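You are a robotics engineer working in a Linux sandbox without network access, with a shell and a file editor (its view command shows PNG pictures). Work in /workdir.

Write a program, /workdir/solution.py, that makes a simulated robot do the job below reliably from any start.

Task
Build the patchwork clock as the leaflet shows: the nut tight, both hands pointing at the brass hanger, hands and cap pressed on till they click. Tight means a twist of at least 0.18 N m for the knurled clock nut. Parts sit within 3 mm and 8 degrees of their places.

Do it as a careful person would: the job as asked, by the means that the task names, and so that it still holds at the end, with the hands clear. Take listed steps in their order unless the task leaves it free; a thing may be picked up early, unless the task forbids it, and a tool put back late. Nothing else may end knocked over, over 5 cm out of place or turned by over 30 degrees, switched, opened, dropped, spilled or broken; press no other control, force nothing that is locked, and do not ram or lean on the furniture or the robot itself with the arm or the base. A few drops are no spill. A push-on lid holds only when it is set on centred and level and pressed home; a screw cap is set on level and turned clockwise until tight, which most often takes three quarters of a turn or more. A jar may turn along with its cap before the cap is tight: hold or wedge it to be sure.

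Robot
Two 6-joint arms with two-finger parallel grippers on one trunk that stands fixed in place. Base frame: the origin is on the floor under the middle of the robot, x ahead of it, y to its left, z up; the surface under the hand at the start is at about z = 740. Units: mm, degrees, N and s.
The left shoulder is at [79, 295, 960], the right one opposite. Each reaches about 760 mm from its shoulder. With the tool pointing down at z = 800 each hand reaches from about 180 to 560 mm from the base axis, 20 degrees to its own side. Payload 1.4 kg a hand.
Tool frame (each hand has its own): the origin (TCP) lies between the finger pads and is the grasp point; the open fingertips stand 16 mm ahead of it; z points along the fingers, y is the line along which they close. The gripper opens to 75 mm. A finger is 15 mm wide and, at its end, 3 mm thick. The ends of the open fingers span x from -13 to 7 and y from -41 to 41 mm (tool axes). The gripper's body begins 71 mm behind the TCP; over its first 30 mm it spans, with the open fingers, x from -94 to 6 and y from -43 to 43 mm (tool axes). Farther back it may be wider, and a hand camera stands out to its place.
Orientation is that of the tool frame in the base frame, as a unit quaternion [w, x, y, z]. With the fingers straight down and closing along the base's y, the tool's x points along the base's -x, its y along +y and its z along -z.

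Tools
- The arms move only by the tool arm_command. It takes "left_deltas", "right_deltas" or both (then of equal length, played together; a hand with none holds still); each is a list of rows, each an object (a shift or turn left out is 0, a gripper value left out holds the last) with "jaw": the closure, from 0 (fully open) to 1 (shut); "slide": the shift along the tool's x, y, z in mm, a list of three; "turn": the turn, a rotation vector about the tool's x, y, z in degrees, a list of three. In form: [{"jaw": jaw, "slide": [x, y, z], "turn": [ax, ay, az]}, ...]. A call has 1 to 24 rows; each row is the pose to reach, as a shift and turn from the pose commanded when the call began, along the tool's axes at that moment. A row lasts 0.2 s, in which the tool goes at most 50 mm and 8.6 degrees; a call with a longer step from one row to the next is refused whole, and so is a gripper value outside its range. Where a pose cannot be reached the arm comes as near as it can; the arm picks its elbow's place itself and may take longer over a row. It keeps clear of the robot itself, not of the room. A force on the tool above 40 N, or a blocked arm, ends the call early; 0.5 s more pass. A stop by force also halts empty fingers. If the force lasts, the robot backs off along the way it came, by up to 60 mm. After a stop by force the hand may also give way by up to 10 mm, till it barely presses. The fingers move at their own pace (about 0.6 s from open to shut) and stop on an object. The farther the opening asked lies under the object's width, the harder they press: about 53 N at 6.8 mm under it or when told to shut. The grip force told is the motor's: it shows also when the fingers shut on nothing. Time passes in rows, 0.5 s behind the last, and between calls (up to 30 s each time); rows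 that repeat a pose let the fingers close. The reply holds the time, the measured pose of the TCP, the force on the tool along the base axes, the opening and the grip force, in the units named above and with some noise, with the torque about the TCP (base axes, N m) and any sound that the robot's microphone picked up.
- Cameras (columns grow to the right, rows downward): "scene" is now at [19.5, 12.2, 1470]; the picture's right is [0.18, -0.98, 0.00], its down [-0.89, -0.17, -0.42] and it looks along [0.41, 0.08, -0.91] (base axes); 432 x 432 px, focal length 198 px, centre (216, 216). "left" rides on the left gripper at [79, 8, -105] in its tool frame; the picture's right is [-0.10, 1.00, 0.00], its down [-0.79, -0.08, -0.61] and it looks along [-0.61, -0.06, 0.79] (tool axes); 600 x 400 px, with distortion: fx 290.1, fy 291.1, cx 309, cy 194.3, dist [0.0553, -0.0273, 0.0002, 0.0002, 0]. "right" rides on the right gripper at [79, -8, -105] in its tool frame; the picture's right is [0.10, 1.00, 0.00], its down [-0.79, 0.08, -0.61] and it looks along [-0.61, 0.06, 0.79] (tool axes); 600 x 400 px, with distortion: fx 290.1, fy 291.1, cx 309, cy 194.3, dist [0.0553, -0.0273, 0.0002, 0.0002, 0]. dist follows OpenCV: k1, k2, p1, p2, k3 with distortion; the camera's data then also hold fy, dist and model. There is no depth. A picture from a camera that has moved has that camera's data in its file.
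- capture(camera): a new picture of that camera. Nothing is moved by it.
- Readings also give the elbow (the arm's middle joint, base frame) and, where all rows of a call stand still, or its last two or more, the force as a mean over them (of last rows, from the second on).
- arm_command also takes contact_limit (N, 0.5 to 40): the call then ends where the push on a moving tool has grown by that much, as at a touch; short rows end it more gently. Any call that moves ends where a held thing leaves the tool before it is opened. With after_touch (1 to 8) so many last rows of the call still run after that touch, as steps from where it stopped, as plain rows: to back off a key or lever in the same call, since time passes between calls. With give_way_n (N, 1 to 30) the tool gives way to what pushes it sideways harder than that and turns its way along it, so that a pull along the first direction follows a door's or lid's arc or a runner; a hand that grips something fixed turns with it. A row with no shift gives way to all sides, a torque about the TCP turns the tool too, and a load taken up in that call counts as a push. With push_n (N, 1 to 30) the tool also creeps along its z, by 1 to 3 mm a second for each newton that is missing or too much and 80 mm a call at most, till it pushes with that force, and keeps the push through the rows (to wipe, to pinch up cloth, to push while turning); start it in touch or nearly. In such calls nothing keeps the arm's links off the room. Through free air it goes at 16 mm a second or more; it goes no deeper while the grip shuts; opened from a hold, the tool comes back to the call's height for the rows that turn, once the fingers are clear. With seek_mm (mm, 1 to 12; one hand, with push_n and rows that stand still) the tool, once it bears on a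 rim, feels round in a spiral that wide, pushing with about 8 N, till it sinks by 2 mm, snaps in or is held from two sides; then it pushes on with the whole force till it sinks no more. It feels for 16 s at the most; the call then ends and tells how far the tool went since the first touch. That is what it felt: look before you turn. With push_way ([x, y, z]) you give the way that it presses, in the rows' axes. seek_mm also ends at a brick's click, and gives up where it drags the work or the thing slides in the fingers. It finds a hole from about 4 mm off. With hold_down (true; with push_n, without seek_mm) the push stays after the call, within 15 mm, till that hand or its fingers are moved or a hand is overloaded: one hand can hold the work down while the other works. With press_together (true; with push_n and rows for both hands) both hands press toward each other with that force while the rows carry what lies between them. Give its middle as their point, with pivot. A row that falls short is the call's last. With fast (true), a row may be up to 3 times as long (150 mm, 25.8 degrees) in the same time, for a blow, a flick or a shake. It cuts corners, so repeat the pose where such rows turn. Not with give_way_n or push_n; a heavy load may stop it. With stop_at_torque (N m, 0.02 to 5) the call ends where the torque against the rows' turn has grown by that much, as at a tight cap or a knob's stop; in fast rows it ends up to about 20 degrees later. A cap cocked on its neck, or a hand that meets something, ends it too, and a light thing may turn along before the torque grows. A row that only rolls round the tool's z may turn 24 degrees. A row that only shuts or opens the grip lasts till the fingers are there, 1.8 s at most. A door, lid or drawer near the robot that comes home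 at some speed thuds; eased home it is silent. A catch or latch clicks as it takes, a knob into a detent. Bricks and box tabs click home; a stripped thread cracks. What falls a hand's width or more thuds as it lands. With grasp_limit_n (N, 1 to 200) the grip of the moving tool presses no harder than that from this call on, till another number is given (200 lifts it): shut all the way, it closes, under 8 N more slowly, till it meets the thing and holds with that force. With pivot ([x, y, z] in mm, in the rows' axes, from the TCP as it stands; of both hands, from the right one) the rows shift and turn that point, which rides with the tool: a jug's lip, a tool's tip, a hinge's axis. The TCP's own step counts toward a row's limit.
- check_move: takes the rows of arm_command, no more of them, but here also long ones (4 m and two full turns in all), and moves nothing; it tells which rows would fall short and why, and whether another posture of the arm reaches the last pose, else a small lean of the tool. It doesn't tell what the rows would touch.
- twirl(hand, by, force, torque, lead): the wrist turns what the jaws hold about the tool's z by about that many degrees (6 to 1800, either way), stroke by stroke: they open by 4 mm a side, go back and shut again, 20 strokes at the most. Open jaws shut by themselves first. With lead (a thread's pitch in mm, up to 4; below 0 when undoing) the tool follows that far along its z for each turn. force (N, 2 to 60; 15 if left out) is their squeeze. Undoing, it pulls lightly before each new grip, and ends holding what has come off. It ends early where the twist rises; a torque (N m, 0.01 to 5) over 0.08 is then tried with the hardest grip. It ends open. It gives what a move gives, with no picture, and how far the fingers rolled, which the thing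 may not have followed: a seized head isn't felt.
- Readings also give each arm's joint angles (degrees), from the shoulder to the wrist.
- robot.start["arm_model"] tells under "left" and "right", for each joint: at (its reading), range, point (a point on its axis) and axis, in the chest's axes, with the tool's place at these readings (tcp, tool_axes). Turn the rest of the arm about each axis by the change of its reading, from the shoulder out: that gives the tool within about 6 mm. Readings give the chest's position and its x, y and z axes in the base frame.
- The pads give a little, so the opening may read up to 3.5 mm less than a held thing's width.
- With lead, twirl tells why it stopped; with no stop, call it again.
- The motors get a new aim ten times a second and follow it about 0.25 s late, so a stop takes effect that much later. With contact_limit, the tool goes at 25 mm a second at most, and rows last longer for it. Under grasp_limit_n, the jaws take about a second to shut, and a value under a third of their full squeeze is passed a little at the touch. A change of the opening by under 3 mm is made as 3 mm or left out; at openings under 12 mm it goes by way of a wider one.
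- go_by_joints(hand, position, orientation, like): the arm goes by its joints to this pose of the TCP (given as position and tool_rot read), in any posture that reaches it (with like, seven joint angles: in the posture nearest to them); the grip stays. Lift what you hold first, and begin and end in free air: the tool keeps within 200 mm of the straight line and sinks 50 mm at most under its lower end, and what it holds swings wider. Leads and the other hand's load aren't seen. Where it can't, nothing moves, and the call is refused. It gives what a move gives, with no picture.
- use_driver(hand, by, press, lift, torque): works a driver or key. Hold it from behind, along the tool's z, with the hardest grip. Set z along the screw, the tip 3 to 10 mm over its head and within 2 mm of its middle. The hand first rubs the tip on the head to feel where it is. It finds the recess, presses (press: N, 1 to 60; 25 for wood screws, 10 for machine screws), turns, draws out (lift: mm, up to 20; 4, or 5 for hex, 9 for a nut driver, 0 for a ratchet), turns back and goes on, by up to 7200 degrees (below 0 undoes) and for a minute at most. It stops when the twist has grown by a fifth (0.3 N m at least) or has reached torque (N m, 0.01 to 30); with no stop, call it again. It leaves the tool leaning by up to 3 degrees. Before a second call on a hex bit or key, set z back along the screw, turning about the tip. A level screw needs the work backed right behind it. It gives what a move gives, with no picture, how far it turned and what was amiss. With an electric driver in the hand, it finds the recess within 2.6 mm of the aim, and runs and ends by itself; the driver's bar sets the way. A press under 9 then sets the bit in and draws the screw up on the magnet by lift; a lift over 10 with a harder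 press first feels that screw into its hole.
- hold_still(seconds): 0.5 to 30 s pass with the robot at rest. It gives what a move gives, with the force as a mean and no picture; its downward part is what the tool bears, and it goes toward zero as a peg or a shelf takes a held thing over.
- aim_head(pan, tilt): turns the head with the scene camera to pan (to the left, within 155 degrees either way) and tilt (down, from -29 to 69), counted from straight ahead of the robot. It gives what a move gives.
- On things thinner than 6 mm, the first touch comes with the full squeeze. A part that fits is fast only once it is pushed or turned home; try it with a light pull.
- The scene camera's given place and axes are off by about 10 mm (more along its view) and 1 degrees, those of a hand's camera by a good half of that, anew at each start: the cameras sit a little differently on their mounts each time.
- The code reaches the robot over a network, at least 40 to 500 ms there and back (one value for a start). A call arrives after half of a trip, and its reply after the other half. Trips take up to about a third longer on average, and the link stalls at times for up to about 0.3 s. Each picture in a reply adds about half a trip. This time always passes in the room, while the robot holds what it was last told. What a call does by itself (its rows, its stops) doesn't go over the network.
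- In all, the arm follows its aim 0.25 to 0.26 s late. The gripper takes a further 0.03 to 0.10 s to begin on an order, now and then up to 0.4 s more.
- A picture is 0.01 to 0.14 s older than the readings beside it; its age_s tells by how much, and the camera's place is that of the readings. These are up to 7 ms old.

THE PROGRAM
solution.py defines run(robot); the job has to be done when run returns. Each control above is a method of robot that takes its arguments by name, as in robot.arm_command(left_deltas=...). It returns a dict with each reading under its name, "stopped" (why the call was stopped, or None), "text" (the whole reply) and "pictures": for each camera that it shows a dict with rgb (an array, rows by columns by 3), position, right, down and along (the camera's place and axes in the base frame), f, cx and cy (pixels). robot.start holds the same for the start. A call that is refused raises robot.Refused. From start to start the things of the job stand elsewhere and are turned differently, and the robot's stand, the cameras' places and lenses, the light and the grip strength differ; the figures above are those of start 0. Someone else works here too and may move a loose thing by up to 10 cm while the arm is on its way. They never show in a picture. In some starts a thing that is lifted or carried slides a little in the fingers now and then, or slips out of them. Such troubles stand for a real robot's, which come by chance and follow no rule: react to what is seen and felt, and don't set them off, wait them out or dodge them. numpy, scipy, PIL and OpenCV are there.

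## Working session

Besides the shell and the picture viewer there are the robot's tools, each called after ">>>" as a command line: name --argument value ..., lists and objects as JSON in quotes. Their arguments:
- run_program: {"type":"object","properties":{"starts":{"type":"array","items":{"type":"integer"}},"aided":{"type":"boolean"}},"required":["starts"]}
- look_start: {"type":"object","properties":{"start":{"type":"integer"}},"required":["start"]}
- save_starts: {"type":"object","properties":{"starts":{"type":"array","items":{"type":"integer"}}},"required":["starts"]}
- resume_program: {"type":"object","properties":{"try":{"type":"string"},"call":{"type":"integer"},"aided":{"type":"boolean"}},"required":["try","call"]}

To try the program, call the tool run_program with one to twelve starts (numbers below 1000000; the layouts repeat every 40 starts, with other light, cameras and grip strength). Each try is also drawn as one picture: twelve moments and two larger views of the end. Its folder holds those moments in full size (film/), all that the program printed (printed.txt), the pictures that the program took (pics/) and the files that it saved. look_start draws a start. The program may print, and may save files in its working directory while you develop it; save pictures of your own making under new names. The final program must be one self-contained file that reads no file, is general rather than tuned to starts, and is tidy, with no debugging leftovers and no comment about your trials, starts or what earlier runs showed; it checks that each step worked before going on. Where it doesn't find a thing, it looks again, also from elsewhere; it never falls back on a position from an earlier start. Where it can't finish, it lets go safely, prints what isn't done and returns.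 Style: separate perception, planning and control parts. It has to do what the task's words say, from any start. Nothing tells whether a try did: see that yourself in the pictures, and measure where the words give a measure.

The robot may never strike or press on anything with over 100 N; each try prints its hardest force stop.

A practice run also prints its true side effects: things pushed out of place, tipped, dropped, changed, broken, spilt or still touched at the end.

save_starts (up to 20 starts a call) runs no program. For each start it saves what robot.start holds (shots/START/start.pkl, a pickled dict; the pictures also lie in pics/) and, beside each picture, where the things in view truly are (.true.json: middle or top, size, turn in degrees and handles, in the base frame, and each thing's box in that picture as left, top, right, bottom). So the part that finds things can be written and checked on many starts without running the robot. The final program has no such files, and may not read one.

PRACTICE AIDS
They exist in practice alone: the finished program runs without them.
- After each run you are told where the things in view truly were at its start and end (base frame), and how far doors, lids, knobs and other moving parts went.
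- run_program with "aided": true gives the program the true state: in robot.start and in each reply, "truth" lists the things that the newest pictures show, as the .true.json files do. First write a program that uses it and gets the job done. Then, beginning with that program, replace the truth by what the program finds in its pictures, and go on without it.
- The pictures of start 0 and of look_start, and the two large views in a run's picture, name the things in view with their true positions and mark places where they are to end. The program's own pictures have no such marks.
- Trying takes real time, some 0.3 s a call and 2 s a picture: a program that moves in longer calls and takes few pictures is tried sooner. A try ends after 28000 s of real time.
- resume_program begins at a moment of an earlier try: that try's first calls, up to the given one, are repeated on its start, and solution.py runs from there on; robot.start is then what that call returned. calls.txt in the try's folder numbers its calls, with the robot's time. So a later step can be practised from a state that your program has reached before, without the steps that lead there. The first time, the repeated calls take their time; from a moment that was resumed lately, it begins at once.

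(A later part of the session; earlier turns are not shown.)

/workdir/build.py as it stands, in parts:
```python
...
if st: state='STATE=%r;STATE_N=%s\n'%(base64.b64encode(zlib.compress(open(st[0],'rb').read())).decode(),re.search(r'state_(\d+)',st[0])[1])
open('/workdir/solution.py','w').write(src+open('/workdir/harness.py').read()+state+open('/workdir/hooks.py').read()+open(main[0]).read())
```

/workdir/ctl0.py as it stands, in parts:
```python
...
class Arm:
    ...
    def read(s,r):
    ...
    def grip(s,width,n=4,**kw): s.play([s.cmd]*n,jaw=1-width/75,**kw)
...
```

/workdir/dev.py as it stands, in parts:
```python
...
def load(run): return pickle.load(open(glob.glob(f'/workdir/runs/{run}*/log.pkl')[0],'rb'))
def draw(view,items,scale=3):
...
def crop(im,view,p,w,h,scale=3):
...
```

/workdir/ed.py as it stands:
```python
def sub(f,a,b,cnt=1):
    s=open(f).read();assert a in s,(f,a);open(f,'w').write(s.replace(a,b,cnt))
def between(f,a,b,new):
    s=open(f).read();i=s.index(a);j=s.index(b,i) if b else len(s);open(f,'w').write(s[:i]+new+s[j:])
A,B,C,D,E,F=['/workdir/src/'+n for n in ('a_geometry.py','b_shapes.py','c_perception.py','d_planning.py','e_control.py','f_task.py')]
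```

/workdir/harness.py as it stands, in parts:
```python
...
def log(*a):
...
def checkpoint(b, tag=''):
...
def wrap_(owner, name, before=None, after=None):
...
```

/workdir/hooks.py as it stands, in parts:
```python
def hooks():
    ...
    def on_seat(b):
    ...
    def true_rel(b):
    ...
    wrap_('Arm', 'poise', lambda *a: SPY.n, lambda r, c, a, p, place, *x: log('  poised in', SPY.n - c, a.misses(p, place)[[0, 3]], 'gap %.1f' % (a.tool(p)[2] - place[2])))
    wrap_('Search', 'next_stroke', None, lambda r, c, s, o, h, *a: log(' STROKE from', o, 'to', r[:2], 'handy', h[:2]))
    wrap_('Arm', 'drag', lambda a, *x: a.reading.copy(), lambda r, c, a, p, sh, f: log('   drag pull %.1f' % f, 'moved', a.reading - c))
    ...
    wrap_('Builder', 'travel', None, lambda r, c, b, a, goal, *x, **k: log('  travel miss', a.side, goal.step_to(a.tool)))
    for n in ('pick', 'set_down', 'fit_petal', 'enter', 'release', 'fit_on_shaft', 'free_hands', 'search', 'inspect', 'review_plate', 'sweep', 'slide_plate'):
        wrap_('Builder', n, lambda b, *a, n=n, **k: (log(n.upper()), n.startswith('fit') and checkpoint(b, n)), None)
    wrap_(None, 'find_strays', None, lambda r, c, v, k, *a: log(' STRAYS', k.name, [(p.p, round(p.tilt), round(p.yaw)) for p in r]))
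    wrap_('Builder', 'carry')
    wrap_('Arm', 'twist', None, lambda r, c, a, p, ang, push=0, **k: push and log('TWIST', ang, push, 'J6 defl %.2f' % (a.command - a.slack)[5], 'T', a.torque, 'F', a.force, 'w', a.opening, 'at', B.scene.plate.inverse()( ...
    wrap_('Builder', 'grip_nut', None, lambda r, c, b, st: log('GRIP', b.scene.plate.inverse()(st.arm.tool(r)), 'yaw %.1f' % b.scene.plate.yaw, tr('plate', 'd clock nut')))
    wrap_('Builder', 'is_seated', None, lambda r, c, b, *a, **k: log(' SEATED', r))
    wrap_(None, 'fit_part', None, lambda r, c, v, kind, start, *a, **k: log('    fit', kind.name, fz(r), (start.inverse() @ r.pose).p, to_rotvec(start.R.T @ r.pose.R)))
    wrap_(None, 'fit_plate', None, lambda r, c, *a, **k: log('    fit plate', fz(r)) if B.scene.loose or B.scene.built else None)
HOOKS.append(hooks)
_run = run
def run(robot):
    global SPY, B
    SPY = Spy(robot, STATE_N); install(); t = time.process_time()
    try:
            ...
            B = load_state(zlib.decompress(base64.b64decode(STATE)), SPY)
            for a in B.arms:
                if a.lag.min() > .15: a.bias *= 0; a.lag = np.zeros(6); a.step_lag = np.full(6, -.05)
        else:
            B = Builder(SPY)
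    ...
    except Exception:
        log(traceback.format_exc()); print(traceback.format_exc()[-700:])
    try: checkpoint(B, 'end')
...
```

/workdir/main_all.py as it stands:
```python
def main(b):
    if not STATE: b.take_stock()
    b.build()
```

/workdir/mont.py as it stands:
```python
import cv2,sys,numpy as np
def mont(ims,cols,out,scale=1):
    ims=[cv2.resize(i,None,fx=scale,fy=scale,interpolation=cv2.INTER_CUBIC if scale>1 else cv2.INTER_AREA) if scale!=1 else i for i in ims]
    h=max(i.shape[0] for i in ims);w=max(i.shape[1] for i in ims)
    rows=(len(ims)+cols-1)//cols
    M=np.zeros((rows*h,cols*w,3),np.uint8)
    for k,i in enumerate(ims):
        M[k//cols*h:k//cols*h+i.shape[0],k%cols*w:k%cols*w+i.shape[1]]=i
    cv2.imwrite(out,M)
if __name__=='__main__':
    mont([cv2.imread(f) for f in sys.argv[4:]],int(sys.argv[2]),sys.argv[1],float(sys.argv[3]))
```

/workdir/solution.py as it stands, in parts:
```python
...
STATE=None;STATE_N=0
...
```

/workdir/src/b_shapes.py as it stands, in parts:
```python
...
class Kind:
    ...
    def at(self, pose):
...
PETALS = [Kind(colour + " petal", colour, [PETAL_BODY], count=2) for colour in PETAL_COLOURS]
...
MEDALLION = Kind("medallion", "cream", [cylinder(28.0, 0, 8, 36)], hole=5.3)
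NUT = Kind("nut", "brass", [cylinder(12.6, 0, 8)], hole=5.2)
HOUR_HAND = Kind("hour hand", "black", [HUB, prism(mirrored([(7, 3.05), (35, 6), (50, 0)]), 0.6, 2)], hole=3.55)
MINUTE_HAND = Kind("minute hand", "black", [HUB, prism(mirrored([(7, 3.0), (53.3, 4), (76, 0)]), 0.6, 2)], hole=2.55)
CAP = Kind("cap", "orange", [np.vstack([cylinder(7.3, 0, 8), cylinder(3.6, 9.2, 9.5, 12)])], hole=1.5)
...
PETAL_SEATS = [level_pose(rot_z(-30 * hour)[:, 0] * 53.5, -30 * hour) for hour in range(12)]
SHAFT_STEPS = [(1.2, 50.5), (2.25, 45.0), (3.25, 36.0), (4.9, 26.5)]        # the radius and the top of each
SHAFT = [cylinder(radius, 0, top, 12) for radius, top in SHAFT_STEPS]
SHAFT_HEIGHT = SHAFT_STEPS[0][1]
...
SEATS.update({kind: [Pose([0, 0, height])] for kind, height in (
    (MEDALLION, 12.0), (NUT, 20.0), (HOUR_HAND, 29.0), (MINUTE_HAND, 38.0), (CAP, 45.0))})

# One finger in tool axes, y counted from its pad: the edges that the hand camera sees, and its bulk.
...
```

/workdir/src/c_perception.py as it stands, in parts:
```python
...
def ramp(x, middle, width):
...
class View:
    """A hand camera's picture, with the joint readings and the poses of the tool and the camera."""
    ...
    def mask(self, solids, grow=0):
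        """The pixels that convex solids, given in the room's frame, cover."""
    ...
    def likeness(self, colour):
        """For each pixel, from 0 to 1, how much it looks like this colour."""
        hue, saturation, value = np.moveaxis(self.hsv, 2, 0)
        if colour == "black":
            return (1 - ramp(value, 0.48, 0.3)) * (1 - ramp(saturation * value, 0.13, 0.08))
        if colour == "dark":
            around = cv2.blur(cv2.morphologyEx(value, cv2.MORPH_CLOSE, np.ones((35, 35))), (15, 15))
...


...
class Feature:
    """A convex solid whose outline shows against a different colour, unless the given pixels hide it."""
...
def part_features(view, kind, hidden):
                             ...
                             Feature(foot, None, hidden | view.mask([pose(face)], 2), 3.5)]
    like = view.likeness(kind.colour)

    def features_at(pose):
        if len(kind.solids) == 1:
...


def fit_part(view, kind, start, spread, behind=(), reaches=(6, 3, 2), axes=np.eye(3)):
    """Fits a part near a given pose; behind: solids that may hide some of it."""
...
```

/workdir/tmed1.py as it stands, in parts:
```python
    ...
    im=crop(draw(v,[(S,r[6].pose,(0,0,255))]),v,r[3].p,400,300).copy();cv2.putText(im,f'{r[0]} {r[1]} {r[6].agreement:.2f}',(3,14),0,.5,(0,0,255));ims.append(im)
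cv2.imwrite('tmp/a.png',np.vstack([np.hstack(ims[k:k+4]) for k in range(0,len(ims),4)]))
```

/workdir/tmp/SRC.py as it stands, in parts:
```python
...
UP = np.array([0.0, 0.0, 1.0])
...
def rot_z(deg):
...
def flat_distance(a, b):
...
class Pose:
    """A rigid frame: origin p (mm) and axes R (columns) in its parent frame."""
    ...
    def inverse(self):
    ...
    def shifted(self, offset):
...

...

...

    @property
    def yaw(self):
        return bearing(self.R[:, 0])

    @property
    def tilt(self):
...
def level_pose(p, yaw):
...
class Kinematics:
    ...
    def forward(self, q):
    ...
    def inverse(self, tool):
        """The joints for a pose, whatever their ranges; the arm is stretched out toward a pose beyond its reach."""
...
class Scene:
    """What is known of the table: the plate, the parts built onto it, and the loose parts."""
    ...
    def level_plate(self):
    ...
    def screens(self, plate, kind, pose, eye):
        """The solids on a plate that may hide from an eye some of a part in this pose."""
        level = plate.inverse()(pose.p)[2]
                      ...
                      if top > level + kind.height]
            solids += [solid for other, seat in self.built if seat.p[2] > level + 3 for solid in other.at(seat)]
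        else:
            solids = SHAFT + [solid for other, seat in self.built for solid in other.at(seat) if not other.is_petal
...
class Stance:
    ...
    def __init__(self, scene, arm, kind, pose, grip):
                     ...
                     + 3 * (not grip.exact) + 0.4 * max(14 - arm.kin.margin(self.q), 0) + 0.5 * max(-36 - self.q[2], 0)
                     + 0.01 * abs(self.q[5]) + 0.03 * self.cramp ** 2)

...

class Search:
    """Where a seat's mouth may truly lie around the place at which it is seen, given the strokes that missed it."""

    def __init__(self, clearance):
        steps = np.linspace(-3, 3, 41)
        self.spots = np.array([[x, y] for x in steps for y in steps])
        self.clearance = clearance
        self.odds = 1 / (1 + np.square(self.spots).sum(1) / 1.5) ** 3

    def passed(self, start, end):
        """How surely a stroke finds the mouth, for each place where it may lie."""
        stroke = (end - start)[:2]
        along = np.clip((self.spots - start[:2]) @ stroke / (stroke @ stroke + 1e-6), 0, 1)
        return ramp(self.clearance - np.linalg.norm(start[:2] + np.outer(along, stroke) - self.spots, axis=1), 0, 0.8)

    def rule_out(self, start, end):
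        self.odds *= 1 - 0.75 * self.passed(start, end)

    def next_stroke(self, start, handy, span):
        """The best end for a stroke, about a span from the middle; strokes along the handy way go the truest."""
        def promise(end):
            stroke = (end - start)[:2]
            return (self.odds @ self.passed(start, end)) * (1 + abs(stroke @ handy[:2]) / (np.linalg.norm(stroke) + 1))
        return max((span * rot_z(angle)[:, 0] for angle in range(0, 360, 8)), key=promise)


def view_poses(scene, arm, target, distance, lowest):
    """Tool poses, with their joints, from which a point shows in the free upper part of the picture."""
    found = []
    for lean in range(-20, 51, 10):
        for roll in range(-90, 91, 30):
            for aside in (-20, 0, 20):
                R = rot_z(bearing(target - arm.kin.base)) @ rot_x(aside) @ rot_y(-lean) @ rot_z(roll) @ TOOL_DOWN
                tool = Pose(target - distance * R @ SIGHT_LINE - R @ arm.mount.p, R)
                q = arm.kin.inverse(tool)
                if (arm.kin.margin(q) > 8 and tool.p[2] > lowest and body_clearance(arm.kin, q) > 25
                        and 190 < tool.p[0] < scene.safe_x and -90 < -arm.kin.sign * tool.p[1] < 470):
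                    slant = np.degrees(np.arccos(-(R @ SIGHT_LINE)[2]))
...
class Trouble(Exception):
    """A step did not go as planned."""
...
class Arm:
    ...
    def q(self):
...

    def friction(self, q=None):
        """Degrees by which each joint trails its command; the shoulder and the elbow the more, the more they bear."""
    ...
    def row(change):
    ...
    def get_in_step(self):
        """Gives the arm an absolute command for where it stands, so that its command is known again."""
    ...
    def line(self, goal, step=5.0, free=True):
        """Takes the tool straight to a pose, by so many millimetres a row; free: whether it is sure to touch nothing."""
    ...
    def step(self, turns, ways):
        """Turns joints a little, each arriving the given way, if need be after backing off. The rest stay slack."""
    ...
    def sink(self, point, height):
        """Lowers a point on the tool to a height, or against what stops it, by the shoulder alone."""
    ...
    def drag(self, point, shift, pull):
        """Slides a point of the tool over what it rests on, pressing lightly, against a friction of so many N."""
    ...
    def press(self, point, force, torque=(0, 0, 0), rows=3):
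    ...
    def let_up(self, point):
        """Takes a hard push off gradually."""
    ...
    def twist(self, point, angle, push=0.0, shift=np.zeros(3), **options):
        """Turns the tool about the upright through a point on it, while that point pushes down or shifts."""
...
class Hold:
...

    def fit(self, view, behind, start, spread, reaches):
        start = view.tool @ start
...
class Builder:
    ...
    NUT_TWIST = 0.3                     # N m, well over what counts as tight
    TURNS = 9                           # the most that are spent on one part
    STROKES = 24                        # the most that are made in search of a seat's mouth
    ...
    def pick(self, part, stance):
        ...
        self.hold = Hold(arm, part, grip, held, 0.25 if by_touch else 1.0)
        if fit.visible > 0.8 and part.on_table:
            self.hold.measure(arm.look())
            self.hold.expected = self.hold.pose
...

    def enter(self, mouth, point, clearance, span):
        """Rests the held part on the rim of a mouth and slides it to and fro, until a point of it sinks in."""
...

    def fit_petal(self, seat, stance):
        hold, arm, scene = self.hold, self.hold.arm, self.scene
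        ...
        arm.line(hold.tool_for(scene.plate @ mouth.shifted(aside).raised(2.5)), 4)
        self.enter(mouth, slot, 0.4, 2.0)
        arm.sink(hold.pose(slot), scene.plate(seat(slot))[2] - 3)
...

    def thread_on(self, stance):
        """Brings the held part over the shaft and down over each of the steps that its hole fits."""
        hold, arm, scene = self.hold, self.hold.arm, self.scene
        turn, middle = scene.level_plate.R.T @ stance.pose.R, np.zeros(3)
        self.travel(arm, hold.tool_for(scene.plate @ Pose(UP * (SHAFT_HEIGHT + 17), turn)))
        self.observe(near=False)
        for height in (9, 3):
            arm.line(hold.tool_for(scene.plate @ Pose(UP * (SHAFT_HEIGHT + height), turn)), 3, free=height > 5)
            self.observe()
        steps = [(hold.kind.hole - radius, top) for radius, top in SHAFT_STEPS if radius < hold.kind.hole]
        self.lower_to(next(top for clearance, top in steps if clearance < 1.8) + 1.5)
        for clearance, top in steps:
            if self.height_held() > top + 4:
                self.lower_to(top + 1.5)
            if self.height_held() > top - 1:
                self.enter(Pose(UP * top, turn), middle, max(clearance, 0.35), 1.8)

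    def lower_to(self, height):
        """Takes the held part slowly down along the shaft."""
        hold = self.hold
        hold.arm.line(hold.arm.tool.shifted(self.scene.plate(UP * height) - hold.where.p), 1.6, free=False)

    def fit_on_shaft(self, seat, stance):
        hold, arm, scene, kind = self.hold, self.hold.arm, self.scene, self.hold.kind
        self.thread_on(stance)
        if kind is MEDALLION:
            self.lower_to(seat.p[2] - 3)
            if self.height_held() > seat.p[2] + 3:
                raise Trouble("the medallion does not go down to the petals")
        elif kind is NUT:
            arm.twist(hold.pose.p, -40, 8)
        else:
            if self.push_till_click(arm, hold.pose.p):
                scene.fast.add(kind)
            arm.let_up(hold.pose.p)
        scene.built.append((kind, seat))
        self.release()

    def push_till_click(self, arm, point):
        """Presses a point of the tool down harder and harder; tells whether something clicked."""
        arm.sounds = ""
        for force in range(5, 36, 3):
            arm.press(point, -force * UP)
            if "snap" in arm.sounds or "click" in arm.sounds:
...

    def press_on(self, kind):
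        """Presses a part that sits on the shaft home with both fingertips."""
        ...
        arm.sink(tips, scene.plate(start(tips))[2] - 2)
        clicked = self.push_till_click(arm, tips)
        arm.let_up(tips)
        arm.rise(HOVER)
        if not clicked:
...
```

```bash
cd /workdir; python tmed0.py "hour hand" 230 034 033 032; cat > thand1.py <<'EOF'
from dev import *
import dev,collections
Cs=pickle.load(open('tmp/close_hour.pkl','rb'));K=HOUR_HAND
old=part_features
def new(view,kind,hidden):
    like=(1-ramp(np.log(view.hsv[...,2]+.02),np.log(float(sys.argv[1])),float(sys.argv[2]))).astype(np.float32)
    hub,blade=kind.solids
    return lambda pose:[Feature(hub,like,hidden|view.mask([pose(blade)],2),1.2),Feature(blade,like,hidden|view.mask([pose(hub)],2))]
res=[];cnt=collections.Counter();rng=np.random.default_rng(0)
for run,n,(pic,rd,tool,mount,op,white),t in Cs:
    cnt[run]+=1
    if cnt[run]>20 and cnt[run]%3: continue
    if t['tilt']>10: continue
    v=View(pic,rd,Pose(*tool),Pose(*mount),op,white);start=level_pose(np.array(t['centre'])-UP*3.3,t['yaw']+90)@Pose([-20.5,0,0]);row=[]
    for f in (old,new):
        dev.part_features=f
        fit=max((fit_part(v,K,start.shifted(d),[4,4,.1,.5,.5,4],(),(8,5,3,2)) for d in ([0,0,0],[4,0,0],[-4,0,0],[0,4,0],[0,-4,0])),key=lambda f:f.agreement)
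        fit2=fit_part(v,K,fit.pose.shifted(rng.normal(size=3)*[1.,1.,0]),[2,2,.1,.5,.5,3],(),(5,3,2))
        row+=[fit,np.linalg.norm(fit2.pose.p-fit.pose.p)]
    if row[0].visible>.5: res.append((run,n,v,start,*row))
by=collections.defaultdict(list)
for r in res: by[r[0]].append(r)
for k,L in by.items(): print(k,len(L),'old ag',np.percentile([r[4].agreement for r in L],[0,20,50]),'new',np.percentile([r[6].agreement for r in L],[0,20,50]),'rep',np.percentile([r[5] for r in L],[50,90]),np.percentile([r[7] for r in L],[50,90]))
res.sort(key=lambda r:min(r[6].agreement,r[4].agreement));ims=[]
for r in res[:16:2]+res[len(res)//3::len(res)//6][:4]:
    v=r[2];v.raw=(np.clip(v.rgb/1.2,0,1)**.55*255).astype(np.uint8)
    im=crop(draw(v,[(K.solids,r[4].pose,(255,255,0)),(K.solids,r[6].pose,(0,0,255))],4),v,r[3]([8,0,0]),400,300,4).copy();cv2.putText(im,f'{r[0]} {r[1]} {r[4].agreement:.2f} {r[6].agreement:.2f}',(3,14),0,.5,(0,0,255));ims.append(im)
cv2.imwrite('tmp/a.png',np.vstack([np.hstack(ims[k:k+4]) for k in range(0,len(ims),4)]))
EOF
python thand1.py .3 2.0
```

```text
98
Counter({'034_start3': 33, '034_start0': 24, '033_start17': 10, '034_start17': 10, '034_start1': 8, '034_start5': 6, '034_start9': 4, '032_start0': 2, '034_start10': 1})
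032_start0 2 old ag [0.86 0.88 0.9 ] new [0.87 0.88 0.9 ] rep [0.06 0.06] [0.06 0.06]
033_start17 2 old ag [0.87 0.89 0.92] new [0.88 0.9  0.92] rep [0.05 0.06] [0.05 0.07]
034_start0 8 old ag [0.3  0.32 0.35] new [0.61 0.63 0.8 ] rep [0.07 0.57] [0.03 0.05]
034_start1 3 old ag [0.43 0.52 0.66] new [0.65 0.77 0.96] rep [0.01 0.02] [0.04 0.04]
034_start10 1 old ag [0.47 0.47 0.47] new [0.93 0.93 0.93] rep [0.07 0.07] [0.04 0.04]
034_start17 6 old ag [0.84 0.89 0.92] new [0.84 0.89 0.92] rep [0.04 0.11] [0.05 0.1 ]
034_start3 25 old ag [0.36 0.63 0.81] new [0.55 0.7  0.84] rep [0.09 0.25] [0.09 0.3 ]
034_start5 6 old ag [0.52 0.55 0.69] new [0.81 0.83 0.85] rep [0.03 0.31] [0.03 0.05]
034_start9 4 old ag [0.73 0.75 0.81] new [0.7  0.78 0.84] rep [0.04 0.07] [0.05 0.05]
```

View /workdir/tmp/a.png

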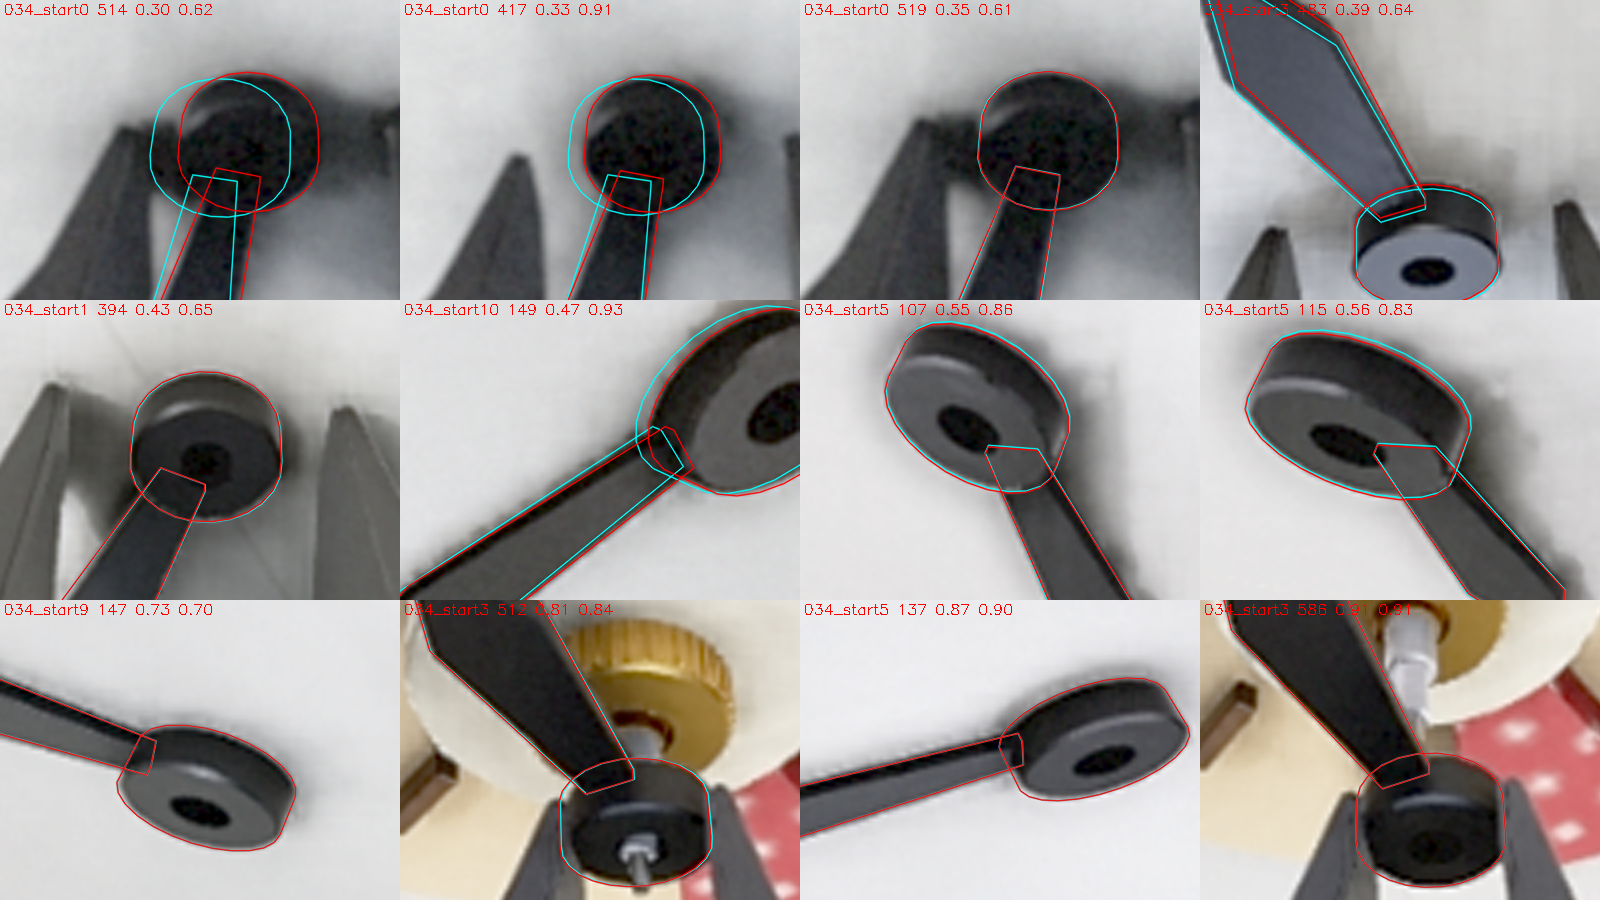

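```bash
cd /workdir; cat > tmp/e6.py <<'EOF'
from ed import *
sub(B,"SHAFT_STEPS = [(1.2, 50.5), (2.25, 45.0), (3.25, 36.0), (4.9, 26.5)]","SHAFT_STEPS = [(1.2, 50.5), (2.25, 45.5), (3.25, 37.5), (4.9, 28.7)]")
sub(B,"(HOUR_HAND, 29.0), (MINUTE_HAND, 38.0), (CAP, 45.0))})\n","(HOUR_HAND, 30.0), (MINUTE_HAND, 38.5), (CAP, 46.0))})\nFREE_DROPS = {MEDALLION: 12.0, NUT: 24.7, HOUR_HAND: 31.5, MINUTE_HAND: 40.0, CAP: 47.0}    # how low each goes with no force\n")
sub(C,'''        if colour == "black":
            return (1 - ramp(value, 0.48, 0.3)) * (1 - ramp(saturation * value, 0.13, 0.08))
''','''        if colour in ("black", "blacker than shade"):
            light = ramp(value, 0.48, 0.3) if colour == "black" else ramp(np.log(value + 0.02), -1.2, 2.0)
            return (1 - light) * (1 - ramp(saturation * value, 0.13, 0.08))
''')
sub(C,'''    like = view.likeness(kind.colour)

    def features_at''','''    like = view.likeness("blacker than shade" if kind.is_hand else kind.colour)

    def features_at''')
sub(D,'''            solids += [solid for other, seat in self.built if seat.p[2] > level + 3 for solid in other.at(seat)]
''','''            solids += [solid for other, seat in self.built for solid in other.at(seat)
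                       if other is not kind and (seat.p[2] > level + 3 or other.colour == kind.colour)]
''')
sub(D,'''"""The solids on a plate that may hide from an eye some of a part in this pose."""''','''"""The solids on a plate that may hide from an eye some of the outline of a part in this pose."""''')
sub(D,"+ 0.01 * abs(self.q[5]) + 0.03 * self.cramp ** 2)","+ 0.01 * abs(self.q[5]) + 0.03 * self.cramp ** 2 + 2 * (kind.is_hand and grip.tool.R[0, 0] < 0))")
between(D,'class Search:','def view_poses','''class Search:
    """Where a seat's mouth may truly lie around the place at which it is seen, given the strokes that missed it.

    clearance: by how much the mouth is wider than what goes into it, a side; span: how far out the strokes end.
    """

    def __init__(self, clearance, span):
        steps = np.linspace(-3, 3, 41)
        self.spots = np.array([[x, y] for x in steps for y in steps])
        self.clearance, self.span = clearance, span
        self.odds = 1 / (1 + np.square(self.spots).sum(1) / 1.5) ** 3
        self.pull = 1.2                                 # the friction (N) that a stroke has to overcome
        self.start = self.end = None

    def passed(self, start, end):
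        """How surely a stroke finds the mouth, for each place where it may lie."""
        stroke = (end - start)[:2]
        along = np.clip((self.spots - start[:2]) @ stroke / (stroke @ stroke + 1e-6), 0, 1)
        return ramp(self.clearance - np.linalg.norm(start[:2] + np.outer(along, stroke) - self.spots, axis=1), 0, 0.8)

    def next_stroke(self, here, handy):
        """The best shift from where the last stroke has ended; strokes along the handy way go the truest."""
        def promise(end):
            stroke = (end - here)[:2]
            return (self.odds @ self.passed(here, end)) * (1 + abs(stroke @ handy[:2]) / (np.linalg.norm(stroke) + 1))

        if self.start is not None and max(self.start[2], here[2]) < 1.5:
            self.odds *= 1 - 0.75 * self.passed(self.start, here)
            shortfall = (self.end - here)[:2] @ (self.end - self.start)[:2] / flat_distance(self.end, self.start)
            self.pull = np.clip(self.pull + 0.15 * shortfall, 0.4, 2.6)
        self.start, self.end = here, max((self.span * rot_z(angle)[:, 0] for angle in range(0, 360, 8)), key=promise)
        if here[2] > 1.5 and flat_distance(here, (0, 0)) > 1:
            self.end = np.zeros(3)
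        return (self.end - here)[:2]


''')
sub(F,'''    def fit(self, view, behind, start, spread, reaches):''','''    def correct_height(self, error):
        """Takes a height found by touch. The camera can only have erred along its line of sight."""
        sight = self.pose.p - self.arm.mount.p
        self.pose = self.expected = self.pose.shifted(sight * error / (self.arm.tool.R[2] @ sight))
        self.height_spread = 0.25

    def fit(self, view, behind, start, spread, reaches):''')
sub(F,"        if fit.visible > 0.8 and part.on_table:\n","        if fit.visible > 0.8 and part.on_table and not by_touch:\n")
between(F,'    def enter(self','    def fit_petal(','''    def stroke(self, search, here, point):
        """Slides a point of the held part over what it rests on, to where the search for a mouth leads next."""
        hold, plate = self.hold, self.scene.plate
        handy = plate.R.T @ np.cross(UP, hold.where(point) - hold.arm.kin.base)
        shift = search.next_stroke(here, handy / np.linalg.norm(handy))
        hold.arm.drag(hold.pose(point), plate.R[:, :2] @ shift, search.pull)

    def find_rib(self, mouth, slot):
        """Rests the held petal on its rib and slides it to and fro, until its slot sinks over the rib."""
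        hold, arm, scene = self.hold, self.hold.arm, self.scene
        search, tip, rim = Search(0.4, 2.0), hold.pose(slot), scene.plate(mouth(slot))[2]

        def offset():
            return scene.plate.inverse()(hold.where(slot)) - mouth(slot)

        arm.sink(tip, rim - 4)
        for _ in range(self.STROKES):
            if offset()[2] > -2.8:
                self.observe()
            here = offset()
            if here[2] > -1.4:
                rim = arm.tool(tip)[2] - here[2]
            elif arm.tool(tip)[2] < rim - 1.1:
                return
            self.stroke(search, here, slot)
        raise Trouble(f"the {hold.kind.name} does not go onto its rib")

''')
sub(F,"self.enter(mouth, slot, 0.4, 2.0)","self.find_rib(mouth, slot)")
between(F,'    def thread_on(self','    def press_on(','''    def thread_on(self, stance):
        """Brings the held part over the shaft and down over each of the steps that its hole fits."""
        hold, arm, scene, kind = self.hold, self.hold.arm, self.scene, self.hold.kind
        turn = scene.level_plate.R.T @ stance.pose.R
        self.travel(arm, hold.tool_for(scene.plate @ Pose(UP * (SHAFT_HEIGHT + 17), turn)))
        self.observe(near=False)
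        for height in (9, 3):
            arm.line(hold.tool_for(scene.plate @ Pose(UP * (SHAFT_HEIGHT + height), turn)), 3, free=height > 5)
            self.observe()
        clearances = {top: kind.hole - radius for radius, top in SHAFT_STEPS if radius < kind.hole}
        while True:
            rest = self.lower(centring=bool(clearances))
            level = min([*clearances, FREE_DROPS[kind]], key=lambda level: abs(level - rest))
            if level not in clearances:
                break
            self.pass_step(level, clearances[level])
            clearances = {top: clearance for top, clearance in clearances.items() if top < level}
        if rest > level + 3:
            raise Trouble(f"the {kind.name} sticks on the shaft")

    def lower(self, centring):
        """Takes the held part down along the shaft until it rests on something; gives its height over the plate."""
        hold, plate = self.hold, self.scene.plate
        while True:
            here = plate.inverse()(hold.where.p)
            shift = -6 * UP - centring * here * [1, 1, 0]
            hold.arm.line(hold.arm.tool.shifted(plate.R @ shift), 1.6, free=False)
            if self.height_held() > here[2] - 1.5:
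                return self.height_held()

    def pass_step(self, top, clearance):
        """Slides the held part to and fro on a step of the shaft, until it sinks over that step."""
        hold, arm = self.hold, self.hold.arm
        search, tip = Search(max(clearance, 0.35), 1.8), hold.pose.p
        rest = arm.tool(tip)[2]
        for _ in range(self.STROKES):
            self.observe()
            hold.correct_height(top - self.height_held())
            self.stroke(search, self.scene.plate.inverse()(hold.where.p) - UP * top, np.zeros(3))
            if arm.tool(tip)[2] < rest - 1.3:
                return
        raise Trouble(f"the {hold.kind.name} does not go onto the shaft")

    def fit_on_shaft(self, seat, stance):
        hold, arm, scene, kind = self.hold, self.hold.arm, self.scene, self.hold.kind
        arm.sounds = ""
        self.thread_on(stance)
        if kind is NUT:
            arm.twist(hold.pose.p, -40, 8)
        elif kind is not MEDALLION and self.push_till_click(arm, hold.pose.p, self.GRIPPED_PUSH):
            scene.fast.add(kind)
        scene.built.append((kind, seat))
        self.release()

    @staticmethod
    def push_till_click(arm, point, most):
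        """Presses a point of the tool down harder and harder, up to so many N; tells whether something clicked."""
        try:
            for force in range(5, most + 1, 3):
                if not arm.heard_click:
                    arm.press(point, -force * UP)
            arm.let_up(point)
        except Stopped:
            arm.get_in_step()
        return arm.heard_click

''')
sub(F,'''        clicked = self.push_till_click(arm, tips)
        arm.let_up(tips)
''','''        arm.sounds = ""
        clicked = self.push_till_click(arm, tips, self.FINGERTIP_PUSH)
''')
sub(F,'''    TURNS = 9 ''','''    GRIPPED_PUSH = 23                   # N; pushed harder, a part would slide in the fingers
    FINGERTIP_PUSH = 38
    TURNS = 9 ''')
sub(E,'''    def friction(self''','''    @property
    def heard_click(self):
        return "snap" in self.sounds or "click" in self.sounds

    def friction(self''')
sub('hooks.py',"lambda r, c, s, o, h, *a: log(' STROKE from', o, 'to', r[:2], 'handy', h[:2])","lambda r, c, s, o, h, *a: log(' STROKE from', o, 'to', s.end[:2], 'handy', h[:2])")
sub('hooks.py',"'enter', ","'find_rib', 'pass_step', ")
sub('hooks.py',"    wrap_('Builder', 'carry')\n","""    wrap_('Builder', 'carry')
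    wrap_('Builder', 'lower', None, lambda r, c, b, **k: log('LOWERED', on_seat(b), true_rel(b)))
    wrap_('Hold', 'correct_height', None, lambda r, c, h, e: log('  corrected %.2f' % e))
    wrap_('Arm', 'press', None, lambda r, c, a, p, f, *x, **k: log('PRESS', f[2], 'F', a.force, 'at', B.scene.plate.inverse()(a.tool(p)), 'lead %.0f' % (a.kin.forward(a.command).p - a.kin.forward(a.reading).p)[2], 'w', a.opening))
    wrap_('Builder', 'tighten', lambda b: checkpoint(b, 'tighten'))
    wrap_('Builder', 'press_on', lambda b, k: checkpoint(b, 'press_on ' + k.name))
    wrap_('Builder', 'snug_up', None, lambda r, c, b, a, m: log('SNUG', r, '%.2f' % a.twist_felt))
    wrap_('Builder', 'calibrate', None, lambda r, c, b, v: log('CALIBRATE', r))
""")
EOF
PYTHONPATH=. python tmp/e6.py; cat > main5.py <<'EOF'
LIMIT = 900
def main(b):
    if not STATE: b.take_stock()
    Scene.unfinished = lambda s, f=Scene.unfinished: [k for k in f(s) if k not in PETALS[1:]]
    try: b.build()
    except Trouble as e: print('gave up', e); b.free_hands()
    b.look_around(b.scene.level_plate.p, 2)
    for a in b.arms: b.park(a)
EOF
for s in 0 1 3; do ./lg 034_start$s "CHECKPOINT.*(hour|tighten)" | head -3; done; ls -d runs/034_start1; cat lg | head -3
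```

```text
[251 533s] CHECKPOINT 251 tighten
[388 855s] CHECKPOINT 388 tighten
[412 909s] CHECKPOINT 412 plan hour hand
[245 562s] CHECKPOINT 245 tighten
[381 892s] CHECKPOINT 381 plan hour hand
[315 706s] CHECKPOINT 315 tighten
[457 1037s] CHECKPOINT 457 plan hour hand
[556 1228s] CHECKPOINT 556 plan hour hand
runs/034_start1
#!/bin/bash
# lg run pattern [from] : filtered log
f=$(ls -d /workdir/runs/$1*|head -1)/log.txt
```

```bash
cd /workdir; cat > build.py <<'EOF'
#!/usr/bin/env python
"""build.py [main.py] [run:call ...]  ->  solution.py with the dev harness; 'final' -> the clean file"""
import sys,glob,base64,zlib,re
src=''.join(open(f).read() for f in sorted(glob.glob('/workdir/src/*.py')))
if sys.argv[1:]==['final']:
    open('/workdir/solution.py','w').write(src);sys.exit()
main=[a for a in sys.argv[1:] if a.endswith('.py')] or ['main_all.py'];states=[]
for a in sys.argv[1:]:
    if ':' in a:
        run,n=a.split(':');d='/workdir/runs/'+run
        clock=int(re.search(r'\[%s (\d+)s\] CHECKPOINT'%n,open(d+'/log.txt').read())[1])
        states.append((clock,int(n),base64.b64encode(zlib.compress(open(f'{d}/state_{n}.pkl','rb').read())).decode()))
open('/workdir/solution.py','w').write(src+open('/workdir/harness.py').read()+'STATES=%r\n'%states+open('/workdir/hooks.py').read()+open(main[0]).read())
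EOF
python - <<'EOF'
from ed import *
sub('hooks.py',"    global SPY, B\n","    global SPY, B, STATE\n    _, STATE_N, STATE = min(STATES, key=lambda s: abs(s[0] - robot.start.get('clock', 0))) if STATES and robot.start.get('clock', 1) > 0.5 else (0, 0, None)\n")
sub('hooks.py',"            for a in B.arms:\n                if a.lag.min() > .15: a.bias *= 0; a.lag = np.zeros(6); a.step_lag = np.full(6, -.05)\n","            log('RESUMED', robot.start.get('clock'))\n")
sub('hooks.py',"print(traceback.format_exc()[-700:])","print(traceback.format_exc()[-200:])")
EOF
./build.py main5.py 034_start0:412 034_start1:381 034_start3:457; python -c "import ast;ast.parse(open('solution.py').read())"; sed -n 410,414p runs/034_start0/calls.txt | cut -c1-100
```

```text
410 904.7 s arm_command
411 905.7 s arm_command
412 909.2 s arm_command
413 914.8 s arm_command
414 918.7 s arm_command
```

>>> resume_program --try "034_start0" --call 412 --aided true

```text
start 0: the program ran to its end; ended at 1672 s after 385 calls; force stops 0; side effects: none; picture: runs/035_start0/film.png
truly, at the start (base frame, mm): clock back plate middle [495.0, 125.0, 777.0], turned -90.0 degrees; red fabric petal middle [473.0, -235.0, 746.0], turned 21.0 degrees; yellow fabric petal middle [568.0, 270.0, 746.0], turned -33.0 degrees; green fabric petal middle [341.0, -296.0, 746.0], turned -148.0 degrees; blue fabric petal middle [540.0, 477.0, 746.0], turned -69.0 degrees; purple fabric petal middle [323.0, 296.0, 746.0], turned 106.0 degrees; pink fabric petal middle [436.0, -70.0, 746.0], turned 123.0 degrees; red fabric petal middle [322.0, 221.0, 746.0], turned -127.0 degrees; yellow fabric petal middle [652.0, -73.0, 746.0], turned 39.0 degrees; green fabric petal middle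 [412.0, 595.0, 746.0], turned -116.0 degrees; blue fabric petal middle [540.0, -56.0, 746.0], turned 114.0 degrees; purple fabric petal middle [323.0, 113.0, 746.0], turned 41.0 degrees; pink fabric petal middle [376.0, 450.0, 746.0], turned 78.0 degrees; centre medallion middle [412.0, 297.0, 744.0], turned 159.0 degrees; knurled clock nut middle [438.0, 379.0, 744.0], turned -96.0 degrees; short hour hand middle [352.0, -95.0, 743.0], turned 95.0 degrees
truly, at the end (base frame, mm): clock back plate middle [471.0, 123.0, 777.0], turned -89.0 degrees; red fabric petal middle [509.0, 124.0, 770.0], turned -90.0 degrees; yellow fabric petal middle [568.0, 270.0, 746.0], turned -33.0 degrees; green fabric petal middle [341.0, -296.0, 746.0], turned -148.0 degrees; blue fabric petal middle [540.0, 477.0, 746.0], turned -69.0 degrees; purple fabric petal middle [323.0, 296.0, 746.0], turned 106.0 degrees; pink fabric petal middle [436.0, -70.0, 746.0], turned 123.0 degrees; red fabric petal middle [403.0, 122.0, 770.0], turned 91.0 degrees; yellow fabric petal middle [652.0, -73.0, 746.0], turned 39.0 degrees; blue fabric petal middle [540.0, -56.0, 746.0], turned 114.0 degrees; purple fabric petal middle [323.0, 113.0, 746.0], turned 41.0 degrees; pink fabric petal middle [376.0, 450.0, 746.0], turned 78.0 degrees; centre medallion middle [456.0, 123.0, 780.0], turned -31.0 degrees; knurled clock nut middle [456.0, 123.0, 788.0], turned 179.0 degrees; short hour hand middle [476.0, 123.0, 797.0], turned -89.0 degrees; long minute hand middle [489.0, 123.0, 805.0], turned -90.0 degrees
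the cap does not click; trying again
the cap does not click; trying again
the cap does not click; trying again
the cap does not click; trying again
the cap does not click; trying again
something is in the way of the left hand; trying again
something is in the way of the left hand; trying again
something is in the way of the left hand; trying again
gave up there is no headway with the cap
calls 797 clock 1671.9 cpu 19
```

```bash
cd /workdir; W=200 ./lg 035_start0 "PLAN|TROUBLE|on seat|STROKE|PRESS|TEXT|LOWERED|corrected|PASS|RELEASE" 412 600
```

```text
[412 0s] PLAN (hour hand, left, lean, 5, exact, True, cramp 0, from, [ 370.62, -103.1 , 740. ], to, [469.4, 115.5, 793.5], seat, q, [-55., 66., -37., 62., -5., 102.], [-22., 50., -19., 55., 3., -42.] 
[434 953s] on seat [-0.89 3.31 58.15] rv[-0.89 2.88 -3.41] TRUE [-1.4 3.3 57.5] -4 tilt 1
[436 956s] on seat [ 1.18 1.45 58.68] rv[-0.19 0.41 0.6 ] TRUE [ 1.5 0.8 59.5] -0 tilt 3
[438 958s] on seat [-1.16 -0.02 52.73] rv[ 0.15 -0.28 -0.13] TRUE [-1.5 -0.1 53.5] -0 tilt 3
[443 970s] LOWERED [ 0.92 1.14 29.72] rv[ 0.34 -0.66 -0.37] TRUE [ 0.5 -0.9 31.5] -1 tilt 4
[444 972s] PRESS -5.0 F [ 2.79 -1.14 6.97] at [ 0.53 0.82 29.62] lead -18 w 15.7
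[445 973s] PRESS -8.0 F [0.04 0.12 8.76] at [-0.12 0.5 29.28] lead -26 w 15.7
[446 975s] PRESS -11.0 F [-1.58 1.07 11.1 ] at [-0.46 0.46 28.98] lead -34 w 15.7
[447 976s] TEXT arm_command None heard: snap
[447 976s] PRESS -14.0 F [ 1.65 -0.41 14.86] at [-0.59 1.38 27.88] lead -41 w 15.7
[448 979s] PRESS -3.0 F [-1.13 0.54 5.34] at [ 0.28 0.07 28.77] lead -13 w 15.7
[448 979s] RELEASE
[452 986s] PLAN (minute hand, right, lean, 35, exact, True, cramp 0, from, [ 398.16, -350.16, 740. ], to, [469.63, 114. , 802. ], seat, q, [-15., 24., 50., -13., 20., -32.], [ 48., 57., -29., 30., -16
[477 1036s] on seat [-0.32 -1.23 66.26] rv[-0.02 0.68 0.88] TRUE [-12.5 -0.2 29.5] -0 tilt 0
[479 1038s] on seat [-0.83 -4.9 55.86] rv[-0.65 0.38 0.13] TRUE [-12.5 -0.2 29.5] -0 tilt 0
[481 1040s] on seat [-0.23 -2.14 52. ] rv[-0.21 0.16 -0.44] TRUE [-12.5 -0.2 29.5] -0 tilt 0
[484 1048s] LOWERED [ 0.51 0.34 44.66] rv[-0.13 -0.36 -0.63] TRUE [-12.5 -0.2 29.5] -0 tilt 0
[484 1048s] PASS_STEP
[485 1048s] on seat [ 0.55 -0.01 45.65] rv[ 0.3 -0.51 -0.63] TRUE [-12.5 -0.2 29.5] -0 tilt 0
[485 1048s] corrected -0.15
[485 1048s] STROKE from [0.9 0.15 0. ] to [-1.8 0.13] handy [-0.71 0.7 ]
[487 1050s] on seat [ 0.85 0.17 45.57] rv[ 0.28 -0.84 -0.9 ] TRUE [-12.5 -0.2 29.5] -0 tilt 0
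[487 1050s] corrected -0.07
[487 1050s] STROKE from [1.02 0.25 0. ] to [-1.8 -0.13] handy [-0.71 0.7 ]
[489 1052s] on seat [ 0.88 0.25 45.54] rv[ 0.36 -0.9 -1.02] TRUE [-12.5 -0.2 29.5] -0 tilt 0
[489 1052s] corrected -0.04
[489 1052s] STROKE from [0.97 0.29 0. ] to [-1.8 -0.13] handy [-0.71 0.7 ]
[491 1054s] on seat [-1.06 0.4 45.48] rv[-0.15 -0.92 -0.85] TRUE [-12.5 -0.2 29.5] -0 tilt 0
[491 1054s] corrected 0.02
[491 1054s] STROKE from [-1.11 0.37 -0. ] to [ 1.38 -1.16] handy [-0.71 0.7 ]
[493 1058s] LOWERED [ 4.92 -4.83 38.99] rv[-0.75 -1.3 -1.8 ] TRUE [-13.5 -0.2 29.5] -0 tilt 0
[494 1060s] PRESS -5.0 F [-2.79 -3.44 5.87] at [ 3.28 -4.04 38.38] lead -36 w 15.8
[495 1062s] PRESS -8.0 F [-2.73 -3.49 7.73] at [ 2.39 -3.63 37.62] lead -53 w 15.8
[496 1063s] PRESS -11.0 F [-2.62 -3.09 11.6 ] at [ 1.49 -3.7 36.33] lead -68 w 15.8
[497 1065s] PRESS -14.0 F [ 1.07 1.27 16.16] at [-0.67 -3.16 34.87] lead -83 w 15.8
[498 1067s] PRESS -17.0 F [ 0.39 0.85 18.03] at [-1.71 -3.3 33.81] lead -96 w 15.8
[499 1069s] TEXT arm_command stopped in row 5 (right hand: the arm was blocked; the commanded pose is now the measured one heard: snap | stopped in row 5 (right hand: the arm was blocked; the commande
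[499 1069s] TROUBLE in press the right arm stopped: stopped in row 5 (right hand: the arm was blocked; the commanded pose is now the measured one
[500 1070s] RELEASE
[504 1077s] PLAN (cap, right, lean, 30, exact, True, cramp 0, from, [ 586.45, -380.37, 740. ], to, [466. , 116.94, 809.5 ], seat, q, [-10., 53., -8., 15., 5., -8.], [ 46., 59., -36., 37., -0., 0.] 0.2
[533 1134s] on seat [-4.1 4.07 67.48] rv[ 1.49 -2.77 45.33] TRUE [21. -0.2 29.5] -0 tilt 0
[535 1139s] on seat [-3.16 2.88 58.95] rv[ 0.08 -0.34 45.27] TRUE [21. -0.2 29.5] -0 tilt 0
[537 1142s] on seat [-1.75 1.25 52.46] rv[ 2.28 -4.97 45.21] TRUE [21. -0.2 29.5] -0 tilt 0
[539 1149s] LOWERED [ 1.14 4.33 52.28] rv[ 3.28 -6.93 45.56] TRUE [21. -0.2 29.5] -0 tilt 0
[539 1149s] PASS_STEP
[540 1149s] on seat [ 0.59 4.2 50.98] rv[ 3.3 -6.72 45.47] TRUE [21. -0.2 29.5] -0 tilt 0
[540 1149s] corrected -0.48
[540 1149s] STROKE from [ 1.13 4.87 -0. ] to [-0.44 -1.75] handy [-0.71 0.7 ]
[542 1151s] on seat [-2.18 -2.79 50.97] rv[ 2.67 -5.02 45.18] TRUE [21. -0.2 29.5] -0 tilt 0
[542 1151s] corrected -0.47
[542 1151s] STROKE from [-1.67 -2.17 -0. ] to [1.2 1.34] handy [-0.71 0.71]
[544 1155s] LOWERED [ 3.38 9. 48.33] rv[ 3.85 -7.42 45.49] TRUE [21. -0.2 29.5] -0 tilt 0
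[545 1157s] PRESS -5.0 F [2.27 2.26 6.05] at [ 3.57 8.47 47.97] lead -33 w 14.1
[546 1159s] PRESS -8.0 F [ 5.46 5.94 10.53] at [ 3.84 8.03 47.02] lead -49 w 14.1
[547 1160s] PRESS -11.0 F [ 2.04 1.88 10.82] at [ 1.07 5.13 39.91] lead -58 w 14.1
[548 1162s] PRESS -14.0 F [ 2.84 2.94 15.41] at [ 0.99 4.83 38.59] lead -77 w 14.1
[549 1164s] PRESS -17.0 F [-3.21 -3.22 16.27] at [-0.68 4.91 37.39] lead -91 w 14.1
[550 1165s] PRESS -20.0 F [ 0.35 0.2 19.83] at [-2.98 4.66 34.53] lead -102 w 14.1
[551 1167s] TEXT arm_command stopped in row 5 (right hand: the arm was blocked; the commanded pose is now the measured one stopped in row 5 (right hand: the arm was blocked; the commanded pose is now 
[551 1167s] TROUBLE in press the right arm stopped: stopped in row 5 (right hand: the arm was blocked; the commanded pose is now the measured one
[552 1168s] RELEASE
[577 1221s] PRESS -5.0 F [ 1.61 -1.67 6.01] at [-1.31 0.39 49.98] lead -17 w 1.4
[578 1223s] PRESS -8.0 F [ 1.62 -0.71 10.09] at [-1.5 0.24 49.65] lead -27 w 1.4
[579 1225s] PRESS -11.0 F [ 2.78 -1.23 13.66] at [-1.63 0.44 49.41] lead -35 w 1.6
[580 1226s] PRESS -14.0 F [ 1.9 -1.1 16.02] at [-1.75 0.73 49.21] lead -44 w 1.6
[581 1228s] PRESS -17.0 F [ 0.75 -1.16 18.2 ] at [-2.04 0.89 48.97] lead -53 w 1.6
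[582 1230s] PRESS -20.0 F [-2.03 0.57 21.21] at [-1.99 0.87 48.64] lead -62 w 1.6
[583 1231s] PRESS -23.0 F [ 0.7 -0.76 24.48] at [-2.36 1.06 48.27] lead -70 w 1.6
[584 1233s] PRESS -26.0 F [-2.6 0.46 27.63] at [-2.84 1.11 47.68] lead -79 w 1.6
[585 1235s] PRESS -29.0 F [-3.97 0.93 28.94] at [-3.9 1.94 43.71] lead -84 w 1.8
[586 1236s] TEXT arm_command stopped in row 5 (left hand: the arm was blocked (hand on something outside; the commanded pose is now the measured one stopped in row 5 (left hand: the arm was blocked (h
[586 1236s] TROUBLE in press the left arm stopped: stopped in row 5 (left hand: the arm was blocked (hand on something outside; the commanded pose is now the measured one
[589 1242s] TROUBLE in press_on the cap does not click
```

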